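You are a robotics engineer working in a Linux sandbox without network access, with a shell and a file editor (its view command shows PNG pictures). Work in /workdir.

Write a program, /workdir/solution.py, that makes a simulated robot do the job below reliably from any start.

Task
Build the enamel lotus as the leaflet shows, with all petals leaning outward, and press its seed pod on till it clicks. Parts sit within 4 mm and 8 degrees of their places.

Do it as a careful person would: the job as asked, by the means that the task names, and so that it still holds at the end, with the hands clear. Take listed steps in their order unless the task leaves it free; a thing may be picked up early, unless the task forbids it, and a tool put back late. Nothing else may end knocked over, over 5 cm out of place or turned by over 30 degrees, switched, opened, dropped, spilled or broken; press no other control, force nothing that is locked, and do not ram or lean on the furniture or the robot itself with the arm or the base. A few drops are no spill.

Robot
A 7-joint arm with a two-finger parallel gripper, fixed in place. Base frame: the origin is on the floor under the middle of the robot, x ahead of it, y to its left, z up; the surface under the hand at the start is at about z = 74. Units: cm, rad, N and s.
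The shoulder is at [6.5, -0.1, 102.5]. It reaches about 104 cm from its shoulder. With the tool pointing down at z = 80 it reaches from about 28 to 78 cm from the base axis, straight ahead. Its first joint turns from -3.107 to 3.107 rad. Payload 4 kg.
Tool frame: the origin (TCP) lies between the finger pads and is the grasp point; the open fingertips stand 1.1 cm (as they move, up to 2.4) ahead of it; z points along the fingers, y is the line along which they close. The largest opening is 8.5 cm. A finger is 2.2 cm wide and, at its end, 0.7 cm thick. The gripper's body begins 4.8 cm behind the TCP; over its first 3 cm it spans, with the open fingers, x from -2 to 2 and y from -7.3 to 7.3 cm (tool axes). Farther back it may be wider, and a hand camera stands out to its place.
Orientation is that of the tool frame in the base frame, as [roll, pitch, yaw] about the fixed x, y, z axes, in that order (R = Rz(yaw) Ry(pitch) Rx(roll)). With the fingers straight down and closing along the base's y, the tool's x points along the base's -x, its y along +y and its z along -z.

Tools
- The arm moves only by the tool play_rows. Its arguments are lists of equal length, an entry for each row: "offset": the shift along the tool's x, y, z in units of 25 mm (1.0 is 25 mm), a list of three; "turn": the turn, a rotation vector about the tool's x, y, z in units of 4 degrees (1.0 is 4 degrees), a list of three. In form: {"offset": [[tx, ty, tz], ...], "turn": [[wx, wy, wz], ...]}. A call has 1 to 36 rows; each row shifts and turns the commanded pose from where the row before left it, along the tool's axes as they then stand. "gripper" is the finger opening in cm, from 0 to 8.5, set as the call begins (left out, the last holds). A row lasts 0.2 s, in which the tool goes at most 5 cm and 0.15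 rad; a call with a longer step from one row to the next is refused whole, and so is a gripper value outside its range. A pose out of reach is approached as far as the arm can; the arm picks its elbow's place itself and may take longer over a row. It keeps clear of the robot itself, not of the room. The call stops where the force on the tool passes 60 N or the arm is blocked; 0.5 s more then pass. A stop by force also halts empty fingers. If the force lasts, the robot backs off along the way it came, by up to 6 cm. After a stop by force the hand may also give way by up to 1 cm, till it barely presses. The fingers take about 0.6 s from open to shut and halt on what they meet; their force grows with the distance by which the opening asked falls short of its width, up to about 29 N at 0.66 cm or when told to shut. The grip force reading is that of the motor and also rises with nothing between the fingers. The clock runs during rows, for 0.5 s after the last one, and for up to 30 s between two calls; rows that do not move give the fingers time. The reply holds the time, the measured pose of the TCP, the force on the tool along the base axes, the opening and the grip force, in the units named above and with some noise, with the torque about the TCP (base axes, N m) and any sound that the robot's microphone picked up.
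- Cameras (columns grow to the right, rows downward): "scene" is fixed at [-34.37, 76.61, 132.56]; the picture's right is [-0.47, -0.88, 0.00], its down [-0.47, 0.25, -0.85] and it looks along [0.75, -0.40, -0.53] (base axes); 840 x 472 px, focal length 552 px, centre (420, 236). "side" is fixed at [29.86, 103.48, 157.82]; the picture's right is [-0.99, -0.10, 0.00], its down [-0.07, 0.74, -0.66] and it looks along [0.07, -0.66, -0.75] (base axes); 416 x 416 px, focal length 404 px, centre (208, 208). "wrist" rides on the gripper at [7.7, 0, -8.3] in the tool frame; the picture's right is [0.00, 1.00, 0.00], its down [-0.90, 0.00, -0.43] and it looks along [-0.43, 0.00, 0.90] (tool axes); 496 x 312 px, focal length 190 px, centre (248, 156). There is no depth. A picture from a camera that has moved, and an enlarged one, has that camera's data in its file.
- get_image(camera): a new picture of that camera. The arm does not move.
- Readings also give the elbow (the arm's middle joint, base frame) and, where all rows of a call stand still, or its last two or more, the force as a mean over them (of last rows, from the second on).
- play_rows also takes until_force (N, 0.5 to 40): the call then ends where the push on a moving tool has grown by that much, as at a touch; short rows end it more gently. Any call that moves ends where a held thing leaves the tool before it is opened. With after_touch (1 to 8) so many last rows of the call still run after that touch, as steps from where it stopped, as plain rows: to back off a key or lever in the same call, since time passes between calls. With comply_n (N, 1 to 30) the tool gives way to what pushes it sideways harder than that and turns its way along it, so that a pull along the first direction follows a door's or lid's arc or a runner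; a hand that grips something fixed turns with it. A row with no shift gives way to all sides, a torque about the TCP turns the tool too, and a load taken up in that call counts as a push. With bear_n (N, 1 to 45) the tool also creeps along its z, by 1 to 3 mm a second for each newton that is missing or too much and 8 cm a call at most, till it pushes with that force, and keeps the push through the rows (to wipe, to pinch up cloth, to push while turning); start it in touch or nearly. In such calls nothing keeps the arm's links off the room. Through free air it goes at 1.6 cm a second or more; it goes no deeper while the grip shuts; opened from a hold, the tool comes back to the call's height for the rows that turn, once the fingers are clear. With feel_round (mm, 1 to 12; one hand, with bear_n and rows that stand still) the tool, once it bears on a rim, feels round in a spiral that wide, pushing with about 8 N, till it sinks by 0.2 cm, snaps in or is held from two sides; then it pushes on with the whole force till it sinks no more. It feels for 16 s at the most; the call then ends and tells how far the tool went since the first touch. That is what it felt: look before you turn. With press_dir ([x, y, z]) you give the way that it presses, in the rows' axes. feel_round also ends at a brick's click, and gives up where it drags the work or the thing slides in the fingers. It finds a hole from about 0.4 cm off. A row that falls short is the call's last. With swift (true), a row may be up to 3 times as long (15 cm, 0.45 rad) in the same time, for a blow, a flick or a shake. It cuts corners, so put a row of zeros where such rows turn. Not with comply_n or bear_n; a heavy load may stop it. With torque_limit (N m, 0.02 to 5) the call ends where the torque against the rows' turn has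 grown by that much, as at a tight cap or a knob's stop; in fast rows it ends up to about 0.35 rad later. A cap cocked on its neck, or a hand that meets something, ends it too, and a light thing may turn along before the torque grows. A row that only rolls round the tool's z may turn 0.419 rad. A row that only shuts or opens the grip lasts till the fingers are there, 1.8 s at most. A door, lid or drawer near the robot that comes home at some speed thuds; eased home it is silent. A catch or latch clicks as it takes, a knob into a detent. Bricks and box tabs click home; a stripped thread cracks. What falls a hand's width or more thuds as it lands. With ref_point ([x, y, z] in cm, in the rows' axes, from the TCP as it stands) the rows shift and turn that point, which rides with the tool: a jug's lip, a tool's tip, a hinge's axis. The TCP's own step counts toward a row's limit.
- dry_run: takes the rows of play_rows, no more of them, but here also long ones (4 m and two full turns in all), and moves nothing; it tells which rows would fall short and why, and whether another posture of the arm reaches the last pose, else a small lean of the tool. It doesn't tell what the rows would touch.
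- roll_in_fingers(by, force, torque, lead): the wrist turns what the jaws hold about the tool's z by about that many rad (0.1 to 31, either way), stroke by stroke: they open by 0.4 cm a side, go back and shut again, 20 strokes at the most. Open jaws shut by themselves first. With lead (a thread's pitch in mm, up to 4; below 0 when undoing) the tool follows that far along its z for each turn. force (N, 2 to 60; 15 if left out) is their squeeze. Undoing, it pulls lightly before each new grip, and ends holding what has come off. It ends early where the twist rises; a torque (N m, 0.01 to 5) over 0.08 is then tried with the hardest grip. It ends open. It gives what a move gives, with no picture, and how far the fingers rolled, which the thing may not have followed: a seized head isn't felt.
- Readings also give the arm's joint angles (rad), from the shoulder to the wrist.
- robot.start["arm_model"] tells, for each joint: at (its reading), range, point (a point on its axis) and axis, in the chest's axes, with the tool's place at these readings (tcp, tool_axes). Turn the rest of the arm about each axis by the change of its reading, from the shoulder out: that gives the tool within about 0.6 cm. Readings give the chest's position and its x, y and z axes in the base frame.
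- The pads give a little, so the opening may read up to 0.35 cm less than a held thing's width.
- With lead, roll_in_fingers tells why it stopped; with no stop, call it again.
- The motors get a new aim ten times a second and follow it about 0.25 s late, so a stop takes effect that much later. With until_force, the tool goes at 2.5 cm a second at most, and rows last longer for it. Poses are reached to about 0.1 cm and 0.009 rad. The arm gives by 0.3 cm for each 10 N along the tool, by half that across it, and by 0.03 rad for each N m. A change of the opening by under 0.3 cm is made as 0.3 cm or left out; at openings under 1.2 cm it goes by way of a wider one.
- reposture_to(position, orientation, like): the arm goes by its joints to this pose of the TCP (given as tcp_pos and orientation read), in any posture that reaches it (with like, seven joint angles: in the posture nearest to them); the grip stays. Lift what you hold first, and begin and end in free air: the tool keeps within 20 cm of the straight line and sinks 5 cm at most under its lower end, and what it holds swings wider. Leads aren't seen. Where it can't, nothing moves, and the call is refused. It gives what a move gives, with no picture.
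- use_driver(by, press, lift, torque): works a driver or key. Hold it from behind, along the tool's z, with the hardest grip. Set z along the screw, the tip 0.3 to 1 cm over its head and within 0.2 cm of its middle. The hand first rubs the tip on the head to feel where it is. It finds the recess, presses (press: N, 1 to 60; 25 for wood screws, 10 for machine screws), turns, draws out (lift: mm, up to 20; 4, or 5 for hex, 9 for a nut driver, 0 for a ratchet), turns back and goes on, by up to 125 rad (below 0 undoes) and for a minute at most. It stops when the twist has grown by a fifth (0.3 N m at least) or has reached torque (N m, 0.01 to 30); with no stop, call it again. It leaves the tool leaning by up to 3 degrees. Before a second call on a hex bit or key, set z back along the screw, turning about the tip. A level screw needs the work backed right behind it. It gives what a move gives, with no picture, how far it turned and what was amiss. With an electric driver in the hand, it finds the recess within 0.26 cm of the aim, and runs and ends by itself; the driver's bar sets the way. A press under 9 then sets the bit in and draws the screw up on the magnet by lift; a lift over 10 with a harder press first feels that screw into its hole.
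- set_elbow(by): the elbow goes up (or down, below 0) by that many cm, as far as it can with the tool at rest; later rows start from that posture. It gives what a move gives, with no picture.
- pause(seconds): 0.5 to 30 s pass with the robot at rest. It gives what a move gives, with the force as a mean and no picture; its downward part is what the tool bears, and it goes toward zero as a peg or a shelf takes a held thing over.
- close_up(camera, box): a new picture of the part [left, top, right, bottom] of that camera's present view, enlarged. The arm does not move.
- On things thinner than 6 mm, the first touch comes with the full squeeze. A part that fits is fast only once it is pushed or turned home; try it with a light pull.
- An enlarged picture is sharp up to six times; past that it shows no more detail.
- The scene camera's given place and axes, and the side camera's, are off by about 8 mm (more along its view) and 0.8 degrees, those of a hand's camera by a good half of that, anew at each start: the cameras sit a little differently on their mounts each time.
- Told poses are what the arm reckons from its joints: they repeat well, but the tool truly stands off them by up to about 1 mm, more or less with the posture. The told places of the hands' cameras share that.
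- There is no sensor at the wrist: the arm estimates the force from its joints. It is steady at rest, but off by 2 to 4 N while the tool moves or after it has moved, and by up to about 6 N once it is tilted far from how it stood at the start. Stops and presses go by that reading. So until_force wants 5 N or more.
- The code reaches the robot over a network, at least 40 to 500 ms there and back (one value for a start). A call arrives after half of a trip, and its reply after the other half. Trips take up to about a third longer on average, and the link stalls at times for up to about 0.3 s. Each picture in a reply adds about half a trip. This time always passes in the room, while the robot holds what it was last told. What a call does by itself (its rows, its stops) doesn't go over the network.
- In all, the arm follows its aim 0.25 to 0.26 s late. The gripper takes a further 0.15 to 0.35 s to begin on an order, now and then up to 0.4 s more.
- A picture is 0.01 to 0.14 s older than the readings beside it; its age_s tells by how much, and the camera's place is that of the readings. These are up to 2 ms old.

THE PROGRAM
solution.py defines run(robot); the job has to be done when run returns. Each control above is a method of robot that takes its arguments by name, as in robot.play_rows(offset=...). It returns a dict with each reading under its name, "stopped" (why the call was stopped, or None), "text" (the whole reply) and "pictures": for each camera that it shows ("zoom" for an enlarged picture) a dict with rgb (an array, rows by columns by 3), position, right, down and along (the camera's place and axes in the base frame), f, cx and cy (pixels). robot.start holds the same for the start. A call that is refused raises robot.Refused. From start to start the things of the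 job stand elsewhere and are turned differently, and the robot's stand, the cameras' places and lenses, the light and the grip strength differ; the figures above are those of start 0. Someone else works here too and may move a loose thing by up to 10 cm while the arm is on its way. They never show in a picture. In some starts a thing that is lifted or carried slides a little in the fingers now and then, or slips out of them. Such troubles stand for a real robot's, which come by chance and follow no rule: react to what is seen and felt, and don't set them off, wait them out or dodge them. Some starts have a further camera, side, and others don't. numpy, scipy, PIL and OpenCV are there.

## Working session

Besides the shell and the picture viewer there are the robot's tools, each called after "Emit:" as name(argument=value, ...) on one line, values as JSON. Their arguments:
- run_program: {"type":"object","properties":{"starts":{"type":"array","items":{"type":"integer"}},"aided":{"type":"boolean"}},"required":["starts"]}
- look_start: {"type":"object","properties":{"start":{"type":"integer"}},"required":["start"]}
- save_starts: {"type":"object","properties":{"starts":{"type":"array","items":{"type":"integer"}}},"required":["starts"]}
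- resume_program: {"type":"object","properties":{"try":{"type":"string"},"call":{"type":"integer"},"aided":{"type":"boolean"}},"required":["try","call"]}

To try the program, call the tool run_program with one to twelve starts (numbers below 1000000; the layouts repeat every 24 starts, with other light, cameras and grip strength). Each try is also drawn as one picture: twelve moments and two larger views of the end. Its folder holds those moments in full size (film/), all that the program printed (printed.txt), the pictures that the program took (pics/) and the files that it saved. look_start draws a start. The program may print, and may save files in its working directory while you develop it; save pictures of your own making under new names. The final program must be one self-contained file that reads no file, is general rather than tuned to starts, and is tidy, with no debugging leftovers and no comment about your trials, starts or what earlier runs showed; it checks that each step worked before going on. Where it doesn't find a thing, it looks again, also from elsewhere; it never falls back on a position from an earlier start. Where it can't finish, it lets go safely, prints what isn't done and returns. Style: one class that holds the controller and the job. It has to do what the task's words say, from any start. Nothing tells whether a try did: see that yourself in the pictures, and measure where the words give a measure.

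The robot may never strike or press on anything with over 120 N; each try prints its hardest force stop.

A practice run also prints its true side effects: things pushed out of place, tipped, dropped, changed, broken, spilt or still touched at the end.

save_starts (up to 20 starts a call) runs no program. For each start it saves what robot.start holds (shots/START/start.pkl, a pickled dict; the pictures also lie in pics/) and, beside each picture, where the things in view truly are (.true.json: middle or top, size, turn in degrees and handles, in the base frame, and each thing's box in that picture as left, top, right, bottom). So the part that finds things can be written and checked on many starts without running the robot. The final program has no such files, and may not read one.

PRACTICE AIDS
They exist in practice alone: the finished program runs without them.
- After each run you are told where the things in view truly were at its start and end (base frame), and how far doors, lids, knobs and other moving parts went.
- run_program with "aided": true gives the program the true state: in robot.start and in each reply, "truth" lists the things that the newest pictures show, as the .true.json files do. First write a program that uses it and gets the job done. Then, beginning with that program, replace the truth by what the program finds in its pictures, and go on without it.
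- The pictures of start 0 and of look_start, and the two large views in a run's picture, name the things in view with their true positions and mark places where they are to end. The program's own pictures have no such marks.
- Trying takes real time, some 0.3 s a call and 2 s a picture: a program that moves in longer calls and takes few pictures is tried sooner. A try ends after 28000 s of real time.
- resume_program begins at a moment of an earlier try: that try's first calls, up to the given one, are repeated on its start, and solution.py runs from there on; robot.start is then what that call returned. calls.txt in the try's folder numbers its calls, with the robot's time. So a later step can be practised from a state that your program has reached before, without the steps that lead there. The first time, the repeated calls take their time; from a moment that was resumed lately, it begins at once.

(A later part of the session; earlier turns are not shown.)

```bash
cd /workdir; cat dev/p1.py dev/p2.py dev/p3.py
```

```text
"""Builds the enamel lotus: five large petals, five small petals, then the seed pod.

All lengths are in cm. Poses are 4 x 4 matrices in the base frame unless said otherwise.
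"""
from functools import lru_cache
from itertools import product
from types import SimpleNamespace as Record

import cv2
import numpy as np
from scipy.interpolate import CubicSpline
from scipy.ndimage import gaussian_filter1d
from scipy.optimize import least_squares
from scipy.spatial import cKDTree
from scipy.spatial.transform import Rotation

rad = np.radians
UP = np.array([0.0, 0.0, 1.0])


# ---------------------------------------------------------------- geometry

def unit(v):
    v = np.asarray(v, float)
    return v / np.maximum(np.linalg.norm(v, axis=-1, keepdims=True), 1e-12)


def rot(vector):
    return cv2.Rodrigues(np.asarray(vector, float))[0]


def rot_vector(R):
    return Rotation.from_matrix(R).as_rotvec()


def pose(R=np.eye(3), p=(0, 0, 0)):
    T = np.eye(4)
    T[:3, :3], T[:3, 3] = R, p
    return T


def flat_pose(p, yaw):
    return pose(rot([0, 0, yaw]), p)


def inverse(T):
    return pose(T[:3, :3].T, -T[:3, :3].T @ T[:3, 3])


def apply(T, points):
    return np.asarray(points) @ T[:3, :3].T + T[:3, 3]


def shifted(T, by):
    return pose(T[:3, :3], T[:3, 3] + by)


def angle_between(a, b):
    return float(np.arccos(np.clip(unit(a) @ unit(b), -1, 1)))


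def turn_between(A, B):
    return float(np.linalg.norm(rot_vector(A[:3, :3].T @ B[:3, :3])))


def heading(v):
    return float(np.arctan2(v[1], v[0]))


def level(angle):
    return np.array([np.cos(angle), np.sin(angle), 0.0])


def grid(*axes):
    return np.stack(np.meshgrid(*axes, indexing="ij"), -1).reshape(-1, len(axes))


def box_points(low, high, step):
    return grid(*[np.linspace(a, b, int(np.ceil((b - a) / step)) + 1) for a, b in zip(low, high)])


# ---------------------------------------------------------------- the parts

# A petal's frame sits under its collar, z up the tab, x the way the blade leans. Its rim, middle
# zone and yellow heart are each given along the blade: (from, to, half widths, heights).
PETAL_SHAPES = {
    "large": dict(lean=47.4, borders=[
        (0.550, 6.917,
         [0.701, 1.211, 1.661, 2.049, 2.360, 2.568, 2.654, 2.599, 2.407, 2.078, 1.640, 1.085, 0.325],
         [-0.030, -0.055, -0.005, 0.090, 0.199, 0.291, 0.341, 0.338, 0.277, 0.182, 0.091, 0.041, 0.068]),
        (1.285, 5.070,
         [0.805, 1.043, 1.232, 1.333, 1.330, 1.216, 0.989, 0.644, 0.151],
         [-0.071, -0.075, -0.091, -0.116, -0.147, -0.180, -0.212, -0.240, -0.260]),
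        (0.600, 2.826,
         [0.470, 0.539, 0.660, 0.707, 0.641, 0.472, 0.189],
         [0.049, -0.023, -0.091, -0.155, -0.215, -0.272, -0.324]),
    ]),
    "small": dict(lean=24.0, borders=[
        (0.550, 6.585,
         [0.617, 0.967, 1.326, 1.632, 1.873, 2.041, 2.107, 2.066, 1.916, 1.653, 1.308, 0.876, 0.275],
         [-0.006, -0.066, -0.058, -0.005, 0.069, 0.140, 0.190, 0.215, 0.215, 0.204, 0.206, 0.242, 0.335]),
        (1.220, 4.866,
         [0.653, 0.845, 0.994, 1.073, 1.075, 0.985, 0.800, 0.523, 0.108],
         [-0.029, -0.047, -0.065, -0.079, -0.090, -0.095, -0.092, -0.081, -0.059]),
        (0.600, 2.682,
         [0.363, 0.401, 0.516, 0.561, 0.508, 0.385, 0.171],
         [0.071, 0.010, -0.046, -0.096, -0.140, -0.179, -0.212]),
    ]),
}
# The pod's frame sits under its ferrule, z toward the seeds. Its profile lists (z, radius).
POD_PROFILE = np.array([(0, 0), (0, 1.09), (1.26, 1.06), (2.65, 1.57), (4.26, 1.57), (4.42, 1.52),
                        (4.56, 1.2), (4.56, 0)])
RIM_RADIUS, RIM_FOOT, BLADE_THICKNESS = 0.132, 0.88, 0.2
TAB_LENGTH, POD_SEAT = 1.4, 0.0
TABLE_HEIGHT = 74.0
WANTED = {"large": 5, "small": 5, "pod": 1}
PLATE_HEIGHT, PLATE_RADIUS, PEG_HEIGHT = 7.8, 5.71, 1.3
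SLOT_RING = {"large": (4.6, 0.0), "small": (2.7, rad(36))}
FELT_HEIGHT, RACK_HEIGHT, BOARD_HALF = 0.9, 2.5, 12.0
RACKS = [((-10.5, -9.65), (10.5, -7.35)), ((-10.5, 0.35), (2.0, 2.65))]
RACK_SLOTS = [(-8.6, -8.5), (0.0, -8.5), (8.6, -8.5), (-8.6, 1.5), (0.0, 1.5)]


def petal_model(lean, borders):
    """The painted borders of a petal, the points of its body and the place to hold it."""
    s, c = np.sin(rad(lean)), np.cos(rad(lean))
    blade = pose(np.array([[s, 0, -c], [0, 1, 0], [c, 0, s]]), [0.01, 0, 0.35])
    curves = []
    for (first, last, widths, heights), count in zip(borders, (44, 26, 14)):
        u = np.linspace(first, last, count)
        spline = CubicSpline(np.linspace(first, last, len(widths)), np.c_[widths, heights])
        curves.append(np.c_[u, spline(u)])

    def terms(p):
        u, v = p[:, 0], p[:, 1] ** 2
        return np.c_[u ** 0, u, u ** 2, u ** 3, v, v * u, v * u ** 2]

    known = np.vstack(curves)
    surface = np.linalg.lstsq(terms(known), known[:, 2], rcond=None)[0]
    rows = []
    for zone, curve in enumerate(curves):
        for side in (1, -1):
            p = curve * [1, side, 1]
            along = unit(np.gradient(p, axis=0))
            slope = [(terms(p + d) - terms(p)) @ surface / 0.01 for d in 0.01 * np.eye(3)[:2]]
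            out = side * unit(np.cross(np.c_[-slope[0], -slope[1], np.ones(len(p))], along))
            rows.append((p, along, out, side * np.cross(along, out), np.full(len(p), zone)))
    p, along, out, face, zone = (np.concatenate(column) for column in zip(*rows))
    rim = curves[0]
    inside = grid(np.arange(0.2, rim[-1, 0], 0.35), np.arange(-2.8, 2.81, 0.35), [0.0])
    inside = inside[np.abs(inside[:, 1]) < np.interp(inside[:, 0], rim[:, 0], rim[:, 1]) - 0.15]
    inside[:, 2] = terms(inside) @ surface - 0.08
    stem = np.vstack([box_points((-0.15, -0.4, -1.3), (0.15, 0.4, 0), 0.4),
                      box_points((-0.3, -0.58, 0.1), (0.3, 0.58, 0.32), 0.4)])
    widest = rim[rim[:, 1].argmax()]
    R = blade[:3, :3]
    return Record(
        points=apply(blade, p), along=along @ R.T, out=out @ R.T, face=face @ R.T, zone=zone,
        body=np.vstack([apply(blade, p[zone == 0][::2]), apply(blade, inside), stem]),
        waist=apply(blade, widest * [1, 0, 1]), width=2 * widest[1], blade=blade,
        heart=apply(blade, [1.75, 0, -0.15]), middle=apply(blade, [3.4, 0, -0.25]))


def pod_model():
    rings = [(z, np.interp(z, *POD_PROFILE[1:-1].T)) for z in np.linspace(0, POD_PROFILE[-1, 0], 12)]
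    body = [r * level(a) + z * UP for z, r in rings + [(4.56, 0.6)] for a in rad(np.arange(0, 360, 18))]
    return Record(body=np.array(body), waist=3.45 * UP, width=2 * POD_PROFILE[:, 1].max(), middle=2.6 * UP)


PETALS = {kind: petal_model(**shape) for kind, shape in PETAL_SHAPES.items()}
MODELS = {**PETALS, "pod": pod_model()}


def slot_poses(kind):
    """Where petals of this kind sit, in the frame of the stand's plate."""
    radius, first = SLOT_RING[kind]
    return [flat_pose(radius * level(a), a) for a in first + rad(72) * np.arange(5)]


# ---------------------------------------------------------------- the hand and the arm

WRIST_BACK, UPPER_ARM, FOREARM = 30.95, 42.08, 31.43
WIDE_OPEN, BACK_OFF = 8.5, 6.0

# The wrist camera's nominal place in the tool frame.
WRIST_CAMERA = pose(rot([0, -0.4444, 0]) @ rot([0, 0, np.pi / 2]), [7.668, 0, -8.29])


def fingertip(opening):
    """How far the fingertips stand ahead of the TCP."""
    return np.sqrt(5.75 ** 2 - (opening / 2 - 0.57) ** 2) - 3.3


@lru_cache(maxsize=None)
def hand_boxes(opening, shut):
    """Boxes round the hand, in the tool frame, as it closes from `opening` to `shut`.

    The two pads come first, then the rest of the fingers and the palm, then what lies behind.
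    """
    inner, outer = shut / 2, opening / 2
    tip, back = fingertip(shut), fingertip(opening)
    boxes = []

    def box(x, y, z):
        low, high = np.sort([x, y, z], axis=1).T
        boxes.append((pose(p=(low + high) / 2), (high - low) / 2))

    def link(a, b, half_width):
        along = unit([0, *np.subtract(b, a)])
        frame = pose(np.c_[[1, 0, 0], np.cross(along, [1, 0, 0]), along], [0, *np.add(a, b) / 2])
        boxes.append((frame, np.array([half_width, 0.65, np.linalg.norm(np.subtract(b, a)) / 2 + 0.5])))

    for s in (1, -1):
        box((-1.1, 1.1), (s * inner, s * (outer + 0.72)), (back - 3.75, tip))
    for s in (1, -1):
        box((-0.8, 0.8), (s * (outer + 0.6), s * (outer + 1.35)), (back - 3.75, tip - 0.65))
    for s in (1, -1):
        box((-1.45, 1.45), (s * (inner + 0.1), s * (outer + 1.6)), (back - 5.3, tip - 3.6))
    for s in (1, -1):
        link((s * (outer + 2.7), back - 5.0), (s * (5.8 + 0.1 * opening), -6.6 - 0.28 * opening), 1.5)
        link((s * (outer + 0.8), back - 4.6), (s * 1.3, -7.7), 1.95)
    box((-1.9, 1.9), (-4.3, 4.3), (-10.5, -5.0))
    box((-3.9, 3.9), (-3.9, 3.9), (-17, -10.3))
    box((-4.6, 4.6), (-4.6, 4.6), (-26, -17))
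    box((-5, 5), (-5, 5), (-36, -26))
    box((-5.5, -3), (-1.8, 1.8), (-12.4, -8.5))
    box((3.5, 10.4), (-1.6, 1.6), (-13, -8.3))
    box((3, 8.2), (-4.6, 4.6), (-17.2, -13.8))
    frames, halves = (np.array(column) for column in zip(*boxes))
    corners = np.vstack([apply(f, grid(*[(-1, 1)] * 3) * h) for f, h in boxes])
    return Record(axes=frames[:, :3, :3], centres=frames[:, None, :3, 3], halves=halves[:, None], corners=corners)


@lru_cache(maxsize=None)
def finger_boxes(opening, shut):
    """The same for the fingers' ends alone."""
    hand = hand_boxes(opening, shut)
    return Record(axes=hand.axes[:6], centres=hand.centres[:6], halves=hand.halves[:6], corners=hand.corners[:48])


def box_distances(hand, points):
    """Distance of each point (tool frame) from each of the hand's boxes; below 0 inside."""
    beyond = np.abs((points - hand.centres) @ hand.axes) - hand.halves
    return np.linalg.norm(np.maximum(beyond, 0), axis=2) + np.minimum(beyond.max(2), 0)


def behind_fingers(hand, eye, points):
    """Which points (tool frame) the fingers or the palm hide from the eye."""
    axes, centres, halves = hand.axes[:11], hand.centres[:11], hand.halves[:11]
    start, way = (eye - centres) @ axes, (points - eye) @ axes + 1e-9
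    first, second = (-halves - start) / way, (halves - start) / way
    enter, leave = np.minimum(first, second).max(2), np.maximum(first, second).min(2)
    return ((enter < leave) & (enter < 0.98) & (leave > 0)).any(0)


def tool_pose(reading):
    return pose(Rotation.from_euler("xyz", reading["orientation"]).as_matrix(), reading["tcp_pos"])


def arm_chain(start):
    model = start["arm_model"]
    chest = pose(np.array(start["chest axes"]).T, start["chest position"])
    tool = pose(Rotation.from_matrix(np.array(model["tool_axes"]).T).as_matrix(), model["tcp"])
    points = apply(chest, model["point"])
    return Record(at=np.array(model["at"]), limits=np.array(model["range"]), points=points, tool=chest @ tool,
                  axes=unit(model["axis"]) @ chest[:3, :3].T, shoulder=np.r_[points[0, :2], points[1, 2]])


def forward(chain, q):
    """The tool's pose, and the joints' points and axes, at these joint angles."""
    R, shift, points, axes = np.eye(3), np.zeros(3), [], []
    for point, axis, angle in zip(chain.points, chain.axes, q - chain.at):
        points.append(R @ point + shift)
        axes.append(R @ axis)
        R = R @ rot(axis * angle)
        shift = points[-1] - R @ point
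    return pose(R, shift) @ chain.tool, np.array(points), np.array(axes)


def solve_arm(chain, T, q, margin=0.06):
    """Joint angles near `q` that reach the pose, or None."""
    low, high = chain.limits.T + np.array([1, 1, 1, 1, 1, 1, 1]) * [[margin], [-margin]]
    q = np.clip(q, low, high)
    for _ in range(40):
        reached, points, axes = forward(chain, q)
        error = np.r_[T[:3, 3] - reached[:3, 3], 30 * rot_vector(T[:3, :3] @ reached[:3, :3].T)]
        if np.linalg.norm(error) < 0.05:
            return q
        J = np.vstack([np.cross(axes, reached[:3, 3] - points).T, 30 * axes.T])
        for _ in range(2):
            step = J.T @ np.linalg.solve(J @ J.T + 2 * np.eye(6), error)
            J[:, ((q <= low) & (step < 0)) | ((q >= high) & (step > 0))] = 0
        q = np.clip(q + step * min(1, 0.3 / np.abs(step).max()), low, high)
    return None


def plain_posture(chain, T):
    """Rough joint angles for a pose with the elbow on top, or None where it is out of reach."""
    wrist = T[:3, 3] - WRIST_BACK * T[:3, 2] - chain.shoulder
    out, distance = np.hypot(*wrist[:2]), np.linalg.norm(wrist)
    if out < 20 or not 28 < distance < 72:
        return None
    elbow = np.arccos((distance ** 2 - UPPER_ARM ** 2 - FOREARM ** 2) / (2 * UPPER_ARM * FOREARM))
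    lean = np.arctan2(out, wrist[2]) - np.arctan2(FOREARM * np.sin(elbow), UPPER_ARM + FOREARM * np.cos(elbow))
    R = (rot([0, 0, heading(wrist)]) @ rot([0, lean + elbow, 0])).T @ T[:3, :3]
    bend = np.arccos(np.clip(R[2, 2], -1, 1))
    if bend > 1.85:
        return None
    side = 1 if R[0, 2] > -0.25 * abs(R[1, 2]) else -1
    twist = -heading(side * R[:, 2]) * min(1, bend / 0.7)
    R = (rot([0, 0, -twist]) @ rot([0, side * bend, 0])).T @ R
    return np.array([heading(wrist), lean, 0, elbow, twist, side * bend, -heading(-R[:, 0])])


def posture_along(chain, path):
    """Joint angles at the first pose of a path from which the arm can follow all of it, or None."""
    q = plain_posture(chain, path[-1])
    for T in path[::-1]:
        q = None if q is None else solve_arm(chain, T, q, margin=0.22)
    return None if q is None or abs(q[2]) > 0.9 else q


def looking_pose(target, distance, side, slant, spin, above=0.28):
    """The tool's pose that puts the camera `distance` from the target.

    The camera stands toward the heading `side`, `slant` off the vertical. The picture's down points
    toward the heading `spin`, and the target shows `above` (rad) over its middle, clear of the fingers.
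    """
    along = -np.sin(slant) * level(side) - np.cos(slant) * UP
    right = unit(np.cross(level(spin), along))
    camera = pose(np.c_[right, np.cross(along, right), along] @ rot([-above, 0, 0]), target - distance * along)
    return camera @ inverse(WRIST_CAMERA)


# ---------------------------------------------------------------- pictures

def make_view(picture, mount=np.eye(4), hand=None):
    """A picture with its camera's pose; `mount` corrects the told place."""
    axes = Rotation.from_matrix(np.array([picture[k] for k in ("right", "down", "along")]).T).as_matrix()
    told = pose(axes, picture["position"])
    return Record(rgb=np.asarray(picture["rgb"], np.float32), f=picture["f"], hand=hand,
                  centre=np.array([picture["cx"], picture["cy"]]) - 0.5, told=told, camera=told @ mount,
                  tool=told @ inverse(WRIST_CAMERA))


def remounted(view, mount):
    return Record(**{**vars(view), "camera": view.told @ mount, "hand": None})


def project(view, points):
    local = apply(inverse(view.camera), points)
    return local[..., :2] / np.maximum(local[..., 2:], 0.5) * view.f + view.centre


def on_level(view, pixel, height):
    """The point at this height that shows at this pixel."""
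    ray = view.camera[:3, :3] @ np.r_[(pixel - view.centre) / view.f, 1]
    return view.camera[:3, 3] + ray * (height - view.camera[2, 3]) / min(ray[2], -1e-3)


def in_frame(view, points):
    pixels = project(view, points)
    ahead = (points - view.camera[:3, 3]) @ view.camera[:3, 2] > 2
    return ahead & (pixels > 2).all(-1) & (pixels < np.array(view.rgb.shape[1::-1]) - 3).all(-1)


def in_sight(view, points, others=()):
    """Which points are in the picture and hidden neither by the hand nor by the points `others`."""
    eye = view.camera[:3, 3]
    seen = in_frame(view, points)
    if view.hand:
        back = inverse(view.tool)
        seen[seen] = ~behind_fingers(view.hand, apply(back, eye), apply(back, points[seen]))
    if len(others) and seen.any():
        distance = np.linalg.norm(points[seen] - eye, axis=1)
        near = cKDTree(unit(others - eye)).query(unit(points[seen] - eye), 8,
                                                 distance_upper_bound=0.27 / distance.mean())[1]
        seen[seen] = np.r_[np.linalg.norm(others - eye, axis=1), np.inf][near].min(1) > distance - 0.35
    return seen


def sample(view, image, points):
    """An image's values where the points (rows by columns by 3) show; 0 outside the picture."""
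    spots = np.where(in_frame(view, points)[..., None], project(view, points), -9).astype(np.float32)
    return cv2.remap(image.astype(np.float32), spots[..., 0], spots[..., 1], cv2.INTER_LINEAR)


def level_cells(centre, half, step):
    """A square grid of points on the level of `centre`."""
    steps = np.arange(-round(half / step), round(half / step) + 1) * step
    return grid(steps, steps, [0.0]).reshape(len(steps), len(steps), 3) + centre


def is_green(rgb):
    return (rgb[..., 1] > 1.22 * rgb[..., 0] + 4) & (rgb[..., 1] > 1.12 * rgb[..., 2] + 4)


def green_discs(views, centre, half):
    """Places on the level of `centre` where the views show a green disc like the plate, best first."""
    cells = level_cells(centre, half, 0.5)
    radius = np.linalg.norm(level_cells(np.zeros(3), PLATE_RADIUS + 2.5, 0.5), axis=2)
    inside, outside = radius < PLATE_RADIUS, (radius > PLATE_RADIUS + 0.8) & (radius < PLATE_RADIUS + 2.5)
    kernel = inside / inside.sum() - outside / outside.sum()
    score = sum(cv2.filter2D(sample(view, is_green(view.rgb), cells), -1, kernel) for view in views)
    found = []
    while len(found) < 3 and score.max() > 0.2:
        found.append(cells[np.unravel_index(score.argmax(), score.shape)])
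        score[np.linalg.norm(cells - found[-1], axis=2) < 10] = 0
    return found


def match_slots(view, centre):
    """The plate's pose, near `centre`, that best puts its slots on dark spots."""
    scale = view.f / np.linalg.norm(centre - view.camera[:3, 3])
    bright = view.rgb[..., 1]
    dark = cv2.GaussianBlur(bright, (0, 0), 0.6 * scale) - cv2.GaussianBlur(bright, (0, 0), 0.2 * scale)
    slots = np.array([T[:3, 3] for kind in PETALS for T in slot_poses(kind)])
    places = level_cells(centre, 2.4, 0.2).reshape(-1, 1, 3)
    best = []
    for yaw in rad(np.arange(0, 72, 2.0)):
        score = np.minimum(sample(view, dark, places + slots @ rot([0, 0, yaw]).T), 25).sum(1)
        best.append((score.max(), flat_pose(places[score.argmax(), 0], yaw)))
    return max(best, key=lambda pair: pair[0])[1]


# ---------------------------------------------------------------- fitting outlines to pictures
#
# An outline is a function of the eye's place (in the part's frame) that gives the visible edge
# points, their directions along and out, and the colour change expected on the way out.

ZONE_COLOURS = np.array([[0, 1, -1], [-1, 1, 0], [0.5, -1, 0.5]])
POD_COLOURS = np.array([-0.5, -0.3, 1.0])
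BRIGHTER = np.full(3, 0.5)
COARSE = (0.8, 0.6, 0.5, 0.4, 0.3, 0.2, 0.15)
FINE = (0.3, 0.2, 0.15, 0.1, 0.08, 0.08)
UPRIGHT = (0, 0, 1, 1, 1, 1)
ON_TABLE = (0, 0, 1, 1, 1, 0)


def petal_outline(kind):
    m = PETALS[kind]

    def outline(eye):
        sight = unit(eye - m.points)
        facing = (sight * m.face).sum(1)
        side = np.sign(np.median(facing))
        face = side * m.face
        swing = np.maximum(RIM_FOOT, np.arctan2((sight * m.out).sum(1), side * facing))[:, None]
        on_rim = RIM_RADIUS * (np.sin(swing) * face - np.cos(swing) * m.out)
        points = m.points + np.where(m.zone[:, None] == 0, on_rim, (side < 0) * BLADE_THICKNESS * face)
        seen = side * facing > 0.3
        return points[seen], m.along[seen], m.out[seen], ZONE_COLOURS[m.zone[seen]]
    return outline


def pod_outline(eye):
    z, r = POD_PROFILE.T
    dz, dr = unit(np.diff(POD_PROFILE, axis=0)).T
    rows = []
    for face in (1, 2, 3):
        cosine = (r[face] + dr[face] / dz[face] * (eye[2] - z[face])) / max(np.hypot(*eye[:2]), 1e-6)
        for side in (1, -1) if abs(cosine) < 0.97 else ():
            radial = level(heading(eye) + side * np.arccos(cosine))
            ends = [r[k] * radial + z[k] * UP for k in (face, face + 1)]
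            rows += [(p, unit(ends[1] - ends[0]), dz[face] * radial - dr[face] * UP, POD_COLOURS)
                     for p in np.linspace(*ends, 10)[1:-1]]
    radial = np.array([level(angle) for angle in heading(eye) + rad(np.arange(5, 360, 10))])
    for ring in range(1, len(z) - 1):
        points = r[ring] * radial + z[ring] * UP
        normals = [dz[face] * radial - dr[face] * UP for face in (ring - 1, ring)]
        below, above = ((normal * unit(eye - points)).sum(1) for normal in normals)
        out = unit(np.abs(above)[:, None] * normals[0] + np.abs(below)[:, None] * normals[1])
        for k in np.flatnonzero(np.minimum(below, above) > 0.3 if ring == 2 else below * above < 0):
            edge = (UP, ZONE_COLOURS[0]) if ring == 2 else (out[k], POD_COLOURS)
            rows.append((points[k], [-radial[k, 1], radial[k, 0], 0], *edge))
    columns = [np.array(column) for column in zip(*rows)]
    rays = columns[0] + np.arange(0.4, 5, 0.3)[:, None, None] * unit(eye - columns[0])
    hidden = np.hypot(rays[..., 0], rays[..., 1]) < np.interp(rays[..., 2], z[1:-1], r[1:-1], 0, 0) - 0.04
    return [column[~hidden.any(0)] for column in columns]


def slot_edges(slots):
    rows = []
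    for slot in slots:
        for axis, half, spread in ((0, 0.265, np.linspace(-0.38, 0.38, 5)), (1, 0.52, (-0.13, 0, 0.13))):
            for sign in (1, -1):
                out, along = sign * slot[:3, axis], slot[:3, 1 - axis]
                rows += [(slot[:3, 3] + half * out + t * along, along, out, BRIGHTER) for t in spread]
    return rows


def fixed_outline(rows):
    columns = [np.array(column) for column in zip(*rows)]
    return lambda eye: columns


OUTLINES = {"large": petal_outline("large"), "small": petal_outline("small"), "pod": pod_outline}
STAND_OUTLINE = fixed_outline(slot_edges(slot_poses("large") + slot_poses("small")))


def plate_outline(filled):
    """The plate's free slots, and its rim where the wall under it doesn't show."""
    slots = slot_edges([T for kind in PETALS for k, T in enumerate(slot_poses(kind)) if (kind, k) not in filled])

    def outline(eye):
        rim = [(PLATE_RADIUS * level(a), level(a + np.pi / 2), level(a), np.array([1.0, -1.0, 0.0]))
               for a in rad(np.arange(0, 360, 4)) if level(a) @ eye < PLATE_RADIUS + 1]
        return [np.array(column) for column in zip(*slots, *rim)]
    return outline


def find_edges(view, T, outline, reach, others=()):
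    """Searches across each outline point, `reach` cm either way, for its colour change."""
    points, along, out, colours = outline(apply(inverse(T), view.camera[:3, 3]))
    world = apply(T, points)
    seen = in_sight(view, world, others)
    if seen.sum() < 8:
        return None
    points, world, along, out, colours = (a[seen] for a in (points, world, along, out, colours))
    pixels = project(view, world)
    normals = unit((project(view, world + 0.01 * along @ T[:3, :3].T) - pixels)[:, ::-1] * [1, -1])
    normals *= np.sign(((project(view, world + 0.01 * out @ T[:3, :3].T) - pixels) * normals).sum(1))[:, None]
    scale = view.f / ((world - view.camera[:3, 3]) @ view.camera[:3, 2]).mean()
    span = max(2.0, reach * scale)
    step = max(0.5, span / 16)
    steps = np.arange(-np.ceil(span / step) - 4, np.ceil(span / step) + 5) * step
    spots = (pixels[:, None] + normals[:, None] * steps[:, None]).astype(np.float32)
    samples = cv2.remap(view.rgb, spots[..., 0], spots[..., 1], cv2.INTER_LINEAR, borderMode=cv2.BORDER_REPLICATE)
    change = gaussian_filter1d((samples * colours[:, None]).sum(2), 1.8, axis=1, order=1)[:, 4:-4]
    steps = steps[4:-4]
    best = (change * (1 - 0.4 * (steps / span) ** 2)).argmax(1).clip(1, len(steps) - 2)
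    before, peak, after = (change[np.arange(len(best)), best + k] for k in (-1, 0, 1))
    found = (peak > max(1.2, 0.2 * np.percentile(peak, 70))) & (peak > 0.97 * np.maximum(before, after))
    miss = steps[best] + step * np.clip(0.5 * (before - after) / np.minimum(before - 2 * peak + after, -1e-6), -1, 1)
    return Record(points=points, world=world, normals=normals, miss=miss, found=found, scale=scale,
                  pixels=pixels + normals * miss[:, None])


def fit_outline(views, T, outline, reaches, free=(1, 1, 1, 1, 1, 1), others=()):
    """Moves a pose till its outline lies on the edges in the views.

    `free` marks the turns about and the shifts along the base axes that may change. Returns the
    pose and the share of the outline in sight that agrees with the pictures.
    """
    free = np.array(free, bool)
    share = 0.0
    for reach in reaches:
        edges = [(view, find_edges(view, T, outline, reach, others)) for view in views]
        edges = [(view, e) for view, e in edges if e]
        if sum(e.found.sum() for _, e in edges) < 12:
            return T, 0.0
        pivot = np.vstack([e.world for _, e in edges]).mean(0)
        slopes, misses, limits = [], [], []
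        for view, e in edges:
            local = apply(inverse(view.camera), e.world)
            pull = np.c_[e.normals, -(e.normals * local[:, :2]).sum(1) / local[:, 2]] * view.f / local[:, 2:]
            pull = pull @ view.camera[:3, :3].T / e.scale
            slopes.append(np.c_[np.cross(e.world - pivot, pull), pull][e.found][:, free])
            misses.append(e.miss[e.found] / e.scale)
            limits.append(np.full(e.found.sum(), max(0.04, 0.9 / e.scale)))
        slopes, misses, limits = np.vstack(slopes), np.concatenate(misses), np.concatenate(limits)
        damping = np.diag(np.array([8, 8, 8, 0.6, 0.6, 0.6])[free] * reach ** 2)
        move = np.zeros(free.sum())
        for width in (1.0, 0.5, 0.3, 0.2):
            weights = 1 / (1 + ((misses - slopes @ move) / (width * reach)) ** 2) ** 2
            move = np.linalg.solve(slopes.T * weights @ slopes + damping, slopes.T * weights @ misses)
        share = (np.abs(misses - slopes @ move) < limits).sum() / sum(len(e.found) for _, e in edges)
        twist = np.zeros(6)
        twist[free] = move
        R = rot(twist[:3])
        T = pose(R, pivot + twist[3:] - R @ pivot) @ T
    return T, float(share)


def fingers_outline(opening):
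    """The pads' rounded ends as the wrist camera sees them, in the tool frame, with the jaws wide open."""
    X, Y, Z = np.eye(3)
    rows = []
    for s in (1, -1):
        for t in np.linspace(0, 1, 8):
            rows.append(([1.1, s * (opening / 2 + 0.2 + 0.4 * t), 0.65], Y, Z, np.array([1, 0.3, -0.8])))
            rows.append(([1.3 * t - 0.7, s * opening / 2, 1.0], X, -s * Y, BRIGHTER))
    return fixed_outline(rows)


def solve_mount(sightings, opening):
    """The correction of the wrist camera's mount, and the plate's pose, from (view, plate) pairs.

    The slots have to agree from view to view, and the fingertips have to show where they are.
    """
    first = sightings[0][1]
    slots, fingers = [], []
    for view, plate in sightings:
        plate = plate @ flat_pose((0, 0, 0), rad(72) * round(heading(plate[:3, :3].T @ first[:3, 0]) / rad(72)))
        slots.append((view, find_edges(view, plate, STAND_OUTLINE, 0.1)))

    def unpack(x):
        return pose(rot(x[:3]), x[3:6]), flat_pose(first[:3, 3] + x[6:9], heading(first[:, 0]) + x[9])

    def misses(x):
        mount, plate = unpack(x)
        rows = [x[:3] * 8, x[3:6] * 0.1]
        for view, e, T in [(view, e, plate) for view, e in slots] + [(view, e, view.tool) for view, e in fingers]:
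            pixels = project(remounted(view, mount), apply(T, e.points))
            rows.append(((pixels - e.pixels) * e.normals).sum(1)[e.found] / e.scale)
        return np.concatenate(rows)

    x = np.zeros(10)
    for reach in (0.4, 0.15, None):
        result = least_squares(misses, x, loss="soft_l1", f_scale=0.04)
        x = result.x
        if reach:
            views = [remounted(view, unpack(x)[0]) for view, _ in sightings]
            fingers = [(view, find_edges(view, view.tool, fingers_outline(opening), reach)) for view in views]
            fingers = [(view, e) for view, e in fingers if e]
    return (*unpack(x), float(np.median(np.abs(result.fun))))
```

```bash
cd /workdir; cat dev/p4.py dev/p5.py dev/p6.py
```

```text
# ---------------------------------------------------------------- finding the table and what stands on it

LEAFLET_HALF, LEAFLET_HEIGHT, LEAFLET_LEAN = 21.0, 26.5, rad(28)
FELT_BORDER = 0.6


def ramp(x, low, high):
    return np.clip((x - low) / (high - low), 0, 1)


def warmth(view):
    smooth = cv2.GaussianBlur(view.rgb, (0, 0), 0.8)
    return smooth[..., 0] - smooth[..., 2]


def clear_of_hand(view):
    clear = np.ones(view.rgb.shape[:2], np.float32)
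    for corners in view.hand.corners.reshape(-1, 8, 3)[:11]:
        cv2.fillConvexPoly(clear, cv2.convexHull(project(view, apply(view.tool, corners)).astype(np.int32)), 0)
    return clear


def wood_evidence(views):
    """For each view a picture that is 1 on wood, -1 on felt, paper and walls, and 0 on the hand."""
    warm = [warmth(view) for view in views]
    usual = np.percentile(np.concatenate([image.ravel() for image in warm]), 85)
    return [(2 * ramp(image / usual, 0.35, 0.62) - 1) * clear_of_hand(view) for view, image in zip(views, warm)]


def find_table(views, inside):
    """The table top's frame (origin on its near edge, y inward) and its two ends along x."""
    cells = level_cells(inside, 100, 1.0)
    seen = sum(sample(view, clear_of_hand(view), cells) for view in views)
    warm = sum(sample(view, warmth(view).clip(0, 85) * clear_of_hand(view), cells) for view in views)
    offsets, warm = cells[seen > 0.9] - inside, warm[seen > 0.9] / seen[seen > 0.9]

    def sharpest_rise(way, chosen, first, last):
        steps = np.round(offsets[chosen] @ way).astype(int) + 150
        count = np.bincount(steps, None, 301)
        mean = np.bincount(steps, warm[chosen], 301) / np.maximum(count, 1)
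        rise = np.convolve(mean, [1, 1, 1, 2, 0, -2, -1, -1, -1], "same")
        rise = (rise * (np.convolve(count < 6, np.ones(9), "same") == 0))[150 + first:150 + last]
        return rise.max(), float(rise.argmax() + first)

    near = np.linalg.norm(offsets, axis=1) < 55
    angles = heading(inside) + rad(np.arange(-60, 60.1, 1))
    way = level(max(angles, key=lambda a: sharpest_rise(level(a), near, -35, -5)[0]))
    edge = sharpest_rise(way, near, -35, -5)[1]
    frame = flat_pose(inside + edge * way, heading(way) - np.pi / 2)
    band = np.abs(offsets @ way - edge - 16) < 15
    ends = [s * sharpest_rise(s * frame[:3, 0], band, -90, -38)[1] for s in (1, -1)]
    return Record(frame=frame, ends=ends)


def place_template(views, points, signs, places, yaws):
    """The level pose at which points marked 1 show wood and those marked -1 don't, and how well (to 1)."""
    evidence = wood_evidence(views)
    for step, turn in ((1.0, 0.04), (0.6, 0.025), (0.3, 0.012), (0.15, 0.006), (0.15, 0.006)):
        scores = []
        for yaw in yaws:
            spots = places[:, None] + points @ rot([0, 0, yaw]).T
            seen = sum(sample(view, image, spots) for view, image in zip(views, evidence))
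            scores.append(np.tanh(seen * 0.7) @ signs / np.abs(signs).sum())
        k, n = np.unravel_index(np.argmax(scores), np.shape(scores))
        best, score = flat_pose(places[n], yaws[k]), float(scores[k][n])
        places, yaws = level_cells(places[n], 3 * step, step).reshape(-1, 3), yaws[k] + turn * np.arange(-3, 4)
    return best, score


def in_rack(points, margin=0.0):
    return np.any([((points[:, :2] > np.subtract(low, margin)) & (points[:, :2] < np.add(high, margin))).all(1)
                   for low, high in RACKS], axis=0)


def find_board(views, near, half, yaw):
    """A board's pose (on the table, under its middle) within `half` cm of a place, and its score."""
    felt = box_points((-10.6, -10.8, FELT_HEIGHT), (10.6, 10.8, FELT_HEIGHT), 2.7)
    felt = felt[~in_rack(felt, 1.2)]
    racks = np.vstack([box_points((a + 0.8, b + 0.6, RACK_HEIGHT), (c - 0.8, d - 0.6, RACK_HEIGHT), 1.5)
                       for (a, b), (c, d) in RACKS])
    ring = box_points((-13, -13, 0), (13, 13, 0), 2.6)
    ring = ring[np.abs(ring[:, :2]).max(1) > 12]
    signs = np.r_[-np.ones(len(felt)), np.ones(len(racks) + len(ring))]
    places = level_cells(near, half, 2.0).reshape(-1, 3)
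    return place_template(views, np.vstack([felt, racks, ring]), signs, places, yaw + rad(np.arange(-40, 41, 8)))


def find_leaflet(views, near, yaw):
    """The leaflet's pose (under the middle of its lower edge, y backward), and its score."""
    lean = rot([-LEAFLET_LEAN, 0, 0])
    face = box_points((-19.5, 0, 1.5), (19.5, 0, 20), 4.5) @ lean.T
    beside = grid([-22.5, 22.5], [0], np.arange(1, 14, 1.5)) @ lean.T
    before = grid(np.arange(-20, 21, 2), [-1.5], [0])
    signs = np.r_[-0.6 * np.ones(len(face)), np.ones(len(beside) + len(before))]
    places = level_cells(near, 36, 3.0).reshape(-1, 3)
    return place_template(views, np.vstack([face, beside, before]), signs, places, yaw + rad(np.arange(-42, 43, 6)))


def leaflet_distance(leaflet, points):
    """How far points are, at least, from the leaflet and the foot behind it."""
    x, y, z = apply(inverse(leaflet), points).T
    before = z * np.sin(LEAFLET_LEAN) - y * np.cos(LEAFLET_LEAN)
    return np.max([np.abs(x) - LEAFLET_HALF, z - LEAFLET_HEIGHT, before, -y, y - 25], axis=0)


RACK_SLOT_EDGES = slot_edges([flat_pose((x, y, RACK_HEIGHT), np.pi / 2) for x, y in RACK_SLOTS])


def board_outline():
    """The edges of a board's felt, and of its racks' tops and slots."""
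    rows = list(RACK_SLOT_EDGES)
    edge = BOARD_HALF - FELT_BORDER
    shapes = [((-edge, -edge), (edge, edge), FELT_HEIGHT, 1)] + [(*rack, RACK_HEIGHT, -1) for rack in RACKS]
    for low, high, z, sign in shapes:
        corners = np.array([(low[0], low[1], z), (high[0], low[1], z), (high[0], high[1], z), (low[0], high[1], z)])
        for a, b in zip(corners, np.roll(corners, -1, axis=0)):
            along, count = unit(b - a), int(np.linalg.norm(b - a) / 0.7)
            rows += [(a + t * (b - a), along, np.cross(along, UP), sign * np.array([1.0, 0.3, -0.5]))
                     for t in (np.arange(count) + 0.5) / count]
    return fixed_outline(rows)


BOARD_OUTLINE = board_outline()


# ---------------------------------------------------------------- finding the loose parts

YELLOW, RED, PINK, WHITE, GOLDEN = np.eye(5)
PAINT = {"large": (PINK, RED, YELLOW), "small": (WHITE, PINK, YELLOW)}


def paint_map(view):
    """How much each pixel looks like each of the four enamels, and like yellow enamel or brass."""
    r, g, b = np.moveaxis(cv2.GaussianBlur(view.rgb, (0, 0), 0.7) + 6, 2, 0)
    redness, yellowness, lit = (r - g) / r, (g - b) / r, ramp(r, 55, 85)
    red, golden = ramp(redness, 0.52, 0.66), ramp(yellowness, 0.36, 0.46)
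    white = ramp(yellowness, 0.2, 0.13) * ramp(redness, 0.2, 0.12) * ramp(b, 105, 135)
    return lit[..., None] * np.dstack([golden * ramp(yellowness, 0.38, 0.5) * ramp(redness, 0.34, 0.26), red,
                                       ramp(redness - yellowness, 0.1, 0.22) * (1 - red), white, golden])


def directions(count):
    """Unit vectors spread evenly over the sphere."""
    z = (2 * np.arange(count) + 1) / count - 1
    return np.array([np.sqrt(1 - h * h) * level(2.39996 * k) + h * UP for k, h in enumerate(z)])


def toward(axis):
    """The least turn that takes z to this axis."""
    return rot(unit(np.cross(UP, axis) + [1e-9, 0, 0]) * angle_between(UP, axis))


@lru_cache(maxsize=None)
def template(kind):
    """Points on a part with the weight of each enamel there, and the turns in which it is sought."""
    if kind == "pod":
        points = np.array([np.interp(z, *POD_PROFILE[1:-1].T) * 0.85 * level(a) + z * UP
                           for z in (0.1, 0.6, 2.6, 4.3) for a in rad(np.arange(0, 360, 45))])
        axes = [UP, -UP] + [level(a) + rise * UP for a in rad(np.arange(0, 360, 15)) for rise in (-0.25, 0.2)]
        return Record(anchor=2.55 * UP, points=points, weights=np.tile(GOLDEN / len(points), (len(points), 1)),
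                      turns=np.array([toward(unit(axis)) for axis in axes]))
    m = PETALS[kind]
    rows = []
    for zone, colour in enumerate(PAINT[kind]):
        chosen = np.flatnonzero(m.zone == zone)[2::(4, 4, 3)[zone]]
        rows += [(p, colour * (0.45, 0.35, 0.2)[zone] / len(chosen))
                 for p in m.points[chosen] - (0.5, 0.25, 0.25)[zone] * m.out[chosen]]
    chosen = np.flatnonzero(m.zone == 0)[2::4]
    rows += [(p, PAINT[kind][0] * -0.25 / len(chosen)) for p in m.points[chosen] + 0.5 * m.out[chosen]]
    turns = [toward(normal) @ rot([0, 0, spin]) @ m.blade[:3, :3].T
             for normal in directions(110) for spin in rad(np.arange(0, 360, 15))]
    points, weights = (np.array(column) for column in zip(*rows))
    return Record(anchor=m.heart, points=points, weights=weights, turns=np.array(turns))


def paint_scores(views, maps, kind, turns, anchor):
    """For each turn of a part about its anchor, how well its enamels agree with the views (to 1)."""
    t = template(kind)
    points = (t.points - t.anchor) @ turns.transpose(0, 2, 1) + anchor
    scores = [(sample(view, paint, points) * t.weights).sum((1, 2)) for view, paint in zip(views, maps)
              if in_sight(view, anchor[None])[0]]
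    return np.mean(scores, axis=0) if scores else np.zeros(len(turns))


def likely_spots(view, paint, height):
    """The pixels of a view where a petal's heart or the pod may show, as (pixel, kinds)."""
    def scale_at(pixel):
        return view.f / np.linalg.norm(on_level(view, pixel, height) - view.camera[:3, 3])

    def blobs(mask):
        _, labels, stats, centres = cv2.connectedComponentsWithStats(mask.astype(np.uint8))
        return [(pixel, stats[k, cv2.CC_STAT_AREA] / scale_at(pixel) ** 2, labels == k)
                for k, pixel in enumerate(centres) if k and stats[k, cv2.CC_STAT_AREA] > 0.25 * scale_at(pixel) ** 2]

    spots = []
    for pixel, area, mask in blobs(paint @ YELLOW > 0.5):
        beside = cv2.distanceTransform((~mask).astype(np.uint8), cv2.DIST_L2, 3) < 0.7 * scale_at(pixel) + 1
        painted = paint[beside].sum(0) / scale_at(pixel) ** 2
        kinds = [kind for kind in PETALS if painted @ PAINT[kind][1] > 0.15]
        spots += [(pixel, kinds)] if kinds and area < 8 else []
    size = int(scale_at(np.array(paint.shape[1::-1]) / 2)) | 1
    disc = cv2.getStructuringElement(cv2.MORPH_ELLIPSE, (size, size))
    solid = cv2.morphologyEx(cv2.medianBlur((paint @ GOLDEN > 0.5).astype(np.uint8), size), cv2.MORPH_OPEN, disc)
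    return spots + [(pixel, ["pod"]) for pixel, area, _ in blobs(solid) if 5.5 < area < 25]


def body_points(parts):
    return np.vstack([apply(part.pose, MODELS[part.kind].body) for part in parts] + [np.zeros((0, 3))])


def fit_part(views, kind, T, others=(), reaches=COARSE + FINE[2:]):
    T, share = fit_outline(views, T, OUTLINES[kind], reaches, others=others)
    return Record(kind=kind, pose=T, share=share, came_to=None)


def match_part(views, maps, kind, anchors, others):
    """The part of this kind that best fits the views with its anchor at one of these places."""
    t = template(kind)
    scores = np.array([paint_scores(views, maps, kind, t.turns, anchor) for anchor in anchors])
    least = max(0.3, 0.75 * scores.max())
    best = Record(kind=kind, share=0.0)
    for _ in range(8):
        a, k = np.unravel_index(scores.argmax(), scores.shape)
        if scores[a, k] < least or best.share > 0.8:
            break
        part = fit_part(views, kind, pose(t.turns[k], anchors[a] - t.turns[k] @ t.anchor), others)
        if paint_scores(views, maps, kind, part.pose[None, :3, :3], apply(part.pose, t.anchor))[0] > 0.3:
            best = max(best, part, key=lambda candidate: candidate.share)
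        scores[:, (t.turns * t.turns[k]).sum((1, 2)) > 1 + 2 * np.cos(0.55)] = 0
    return best


def find_parts(views, heights, wanted, known=()):
    """The parts that the views show at these heights and at places that are `wanted`.

    Also gives the places where something like a part shows but none fits.
    """
    maps = [paint_map(view) for view in views]
    parts, doubts = [], []
    spots = [(view, *spot) for view, paint in zip(views, maps) for spot in likely_spots(view, paint, heights[0])]
    for _ in range(2):
        doubts = []
        for view, pixel, kinds in spots:
            ray = np.array([on_level(view, pixel, height) for height in heights])
            ball = directions(20)[:, None] * (1.5 if kinds == ["pod"] else 0.35)
            yellow = sum(sample(other, paint @ YELLOW, ray + ball).sum(0) for other, paint in zip(views, maps))
            anchors = ray[np.argsort(-yellow)[:2]]
            way = unit(ray[0] - view.camera[:3, 3])
            misses = [np.linalg.norm(np.cross(apply(part.pose, template(part.kind).anchor) - ray[0], way))
                      for part in [*parts, *known]]
            if wanted(anchors[0]) and min(misses, default=9) > 1.2:
                others = body_points([*parts, *known])
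                part = max((match_part(views, maps, kind, anchors, others) for kind in kinds), key=lambda p: p.share)
                if part.share > 0.5 and not any(same_part(part, other) for other in [*parts, *known]):
                    parts.append(part)
                elif part.share <= 0.5:
                    doubts.append(anchors[0])
    return [fit_part(views, part.kind, part.pose, body_points([p for p in [*parts, *known] if p is not part]), FINE)
            for part in parts], doubts


def middle(part):
    return apply(part.pose, MODELS[part.kind].middle)


def same_part(a, b):
    """Whether two finds take up the same room."""
    return np.mean(cKDTree(body_points([a])).query(body_points([b]))[0] < 0.35) > 0.3


# ---------------------------------------------------------------- planning holds and places

REST_PITCH = {"large": rad(50.5), "small": rad(70), "pod": rad(78)}
BODY_RADIUS, PAD_HALF, JAW_GAP, RELEASE_GAP = 0.1, 1.1, 0.9, 0.5
DETOUR = {"stand": 0.0, "rack": 0.45, "end": 0.45, "table": 0.9}


def outline_points(low, high, z):
    points = box_points((*low, z), (*high, z), 0.3)
    return points[(np.isclose(points[:, :2], low) | np.isclose(points[:, :2], high)).any(1)]


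BOARD_POINTS = np.vstack([outline_points((-BOARD_HALF,) * 2, (BOARD_HALF,) * 2, FELT_HEIGHT - BODY_RADIUS)]
                         + [outline_points(low, high, RACK_HEIGHT - BODY_RADIUS) for low, high in RACKS])
STAND_POINTS = np.array([5.9 * level(a) - z * UP for a in rad(np.arange(0, 360, 6)) for z in np.arange(0.1, 7.5)]
                        + [0.3 * level(a) + z * UP for a in rad(np.arange(0, 360, 60)) for z in (0.4, 0.8, 1.2)])


def lying(kind):
    """The pose of a part that lies on a level at the origin."""
    R, m = rot([0, REST_PITCH[kind], 0]), MODELS[kind]
    return pose(R, -R @ m.middle * [1, 1, 0] - ((m.body @ R.T)[:, 2].min() - BODY_RADIUS * (kind != "pod")) * UP)


@lru_cache(maxsize=None)
def holds(kind):
    """The ways to hold a part, with the fingertips level with the two places that they are to press."""
    m = MODELS[kind]
    if kind == "pod":
        families = [(m.waist, m.width, UP, range(0, 181, 10), range(-180, 180, 10), (0,), 0.0)]
    else:
        flat = round(np.degrees(REST_PITCH[kind]), -1)
        families = [(m.waist, m.width, m.blade[:3, 0], range(-180, 180, 10), (0, 7, -7, 15, -15, 25, -25), (0, 0.45, -0.45, 0.75), 0.0),
                    (0.2 * UP, 1.36, m.blade[:3, 0], flat + np.arange(-180, 180, 15), (0, 12, -12, 25, -25), (0.8, -0.8), 0.25)]
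    found = []
    for centre, width, axis, pitches, rolls, offsets, cost in families:
        for pitch, roll, offset in grid(rad(pitches), rad(rolls), offsets):
            R = rot(axis * roll) @ rot([0, np.pi - pitch, 0])
            across = R[:, 1] if kind == "pod" else np.array([0.0, 1.0, 0.0])
            contacts = (np.outer([0.5, -0.5], width * across) @ R) + [offset, 0, 0]
            found.append(Record(R=R, tips=centre - offset * R[:, 0], contacts=contacts, width=width, pitch=pitch,
                                cost=cost + (0 if kind == "pod" else 0.6 * abs(roll)),
                                wings=m.body[np.abs(m.body[:, 1]) > width / 2 + 0.2]))
    return found


def firmness(contacts, depth):
    """How well the pads cover the places that they press, with the fingertips `depth` beyond them."""
    inside = min((depth - contacts[:, 2]).min(), (PAD_HALF + 0.2 - np.abs(contacts[:, 0])).min())
    return min(inside, 0.5 + 0.5 * (inside - 0.5), 0.75)
```

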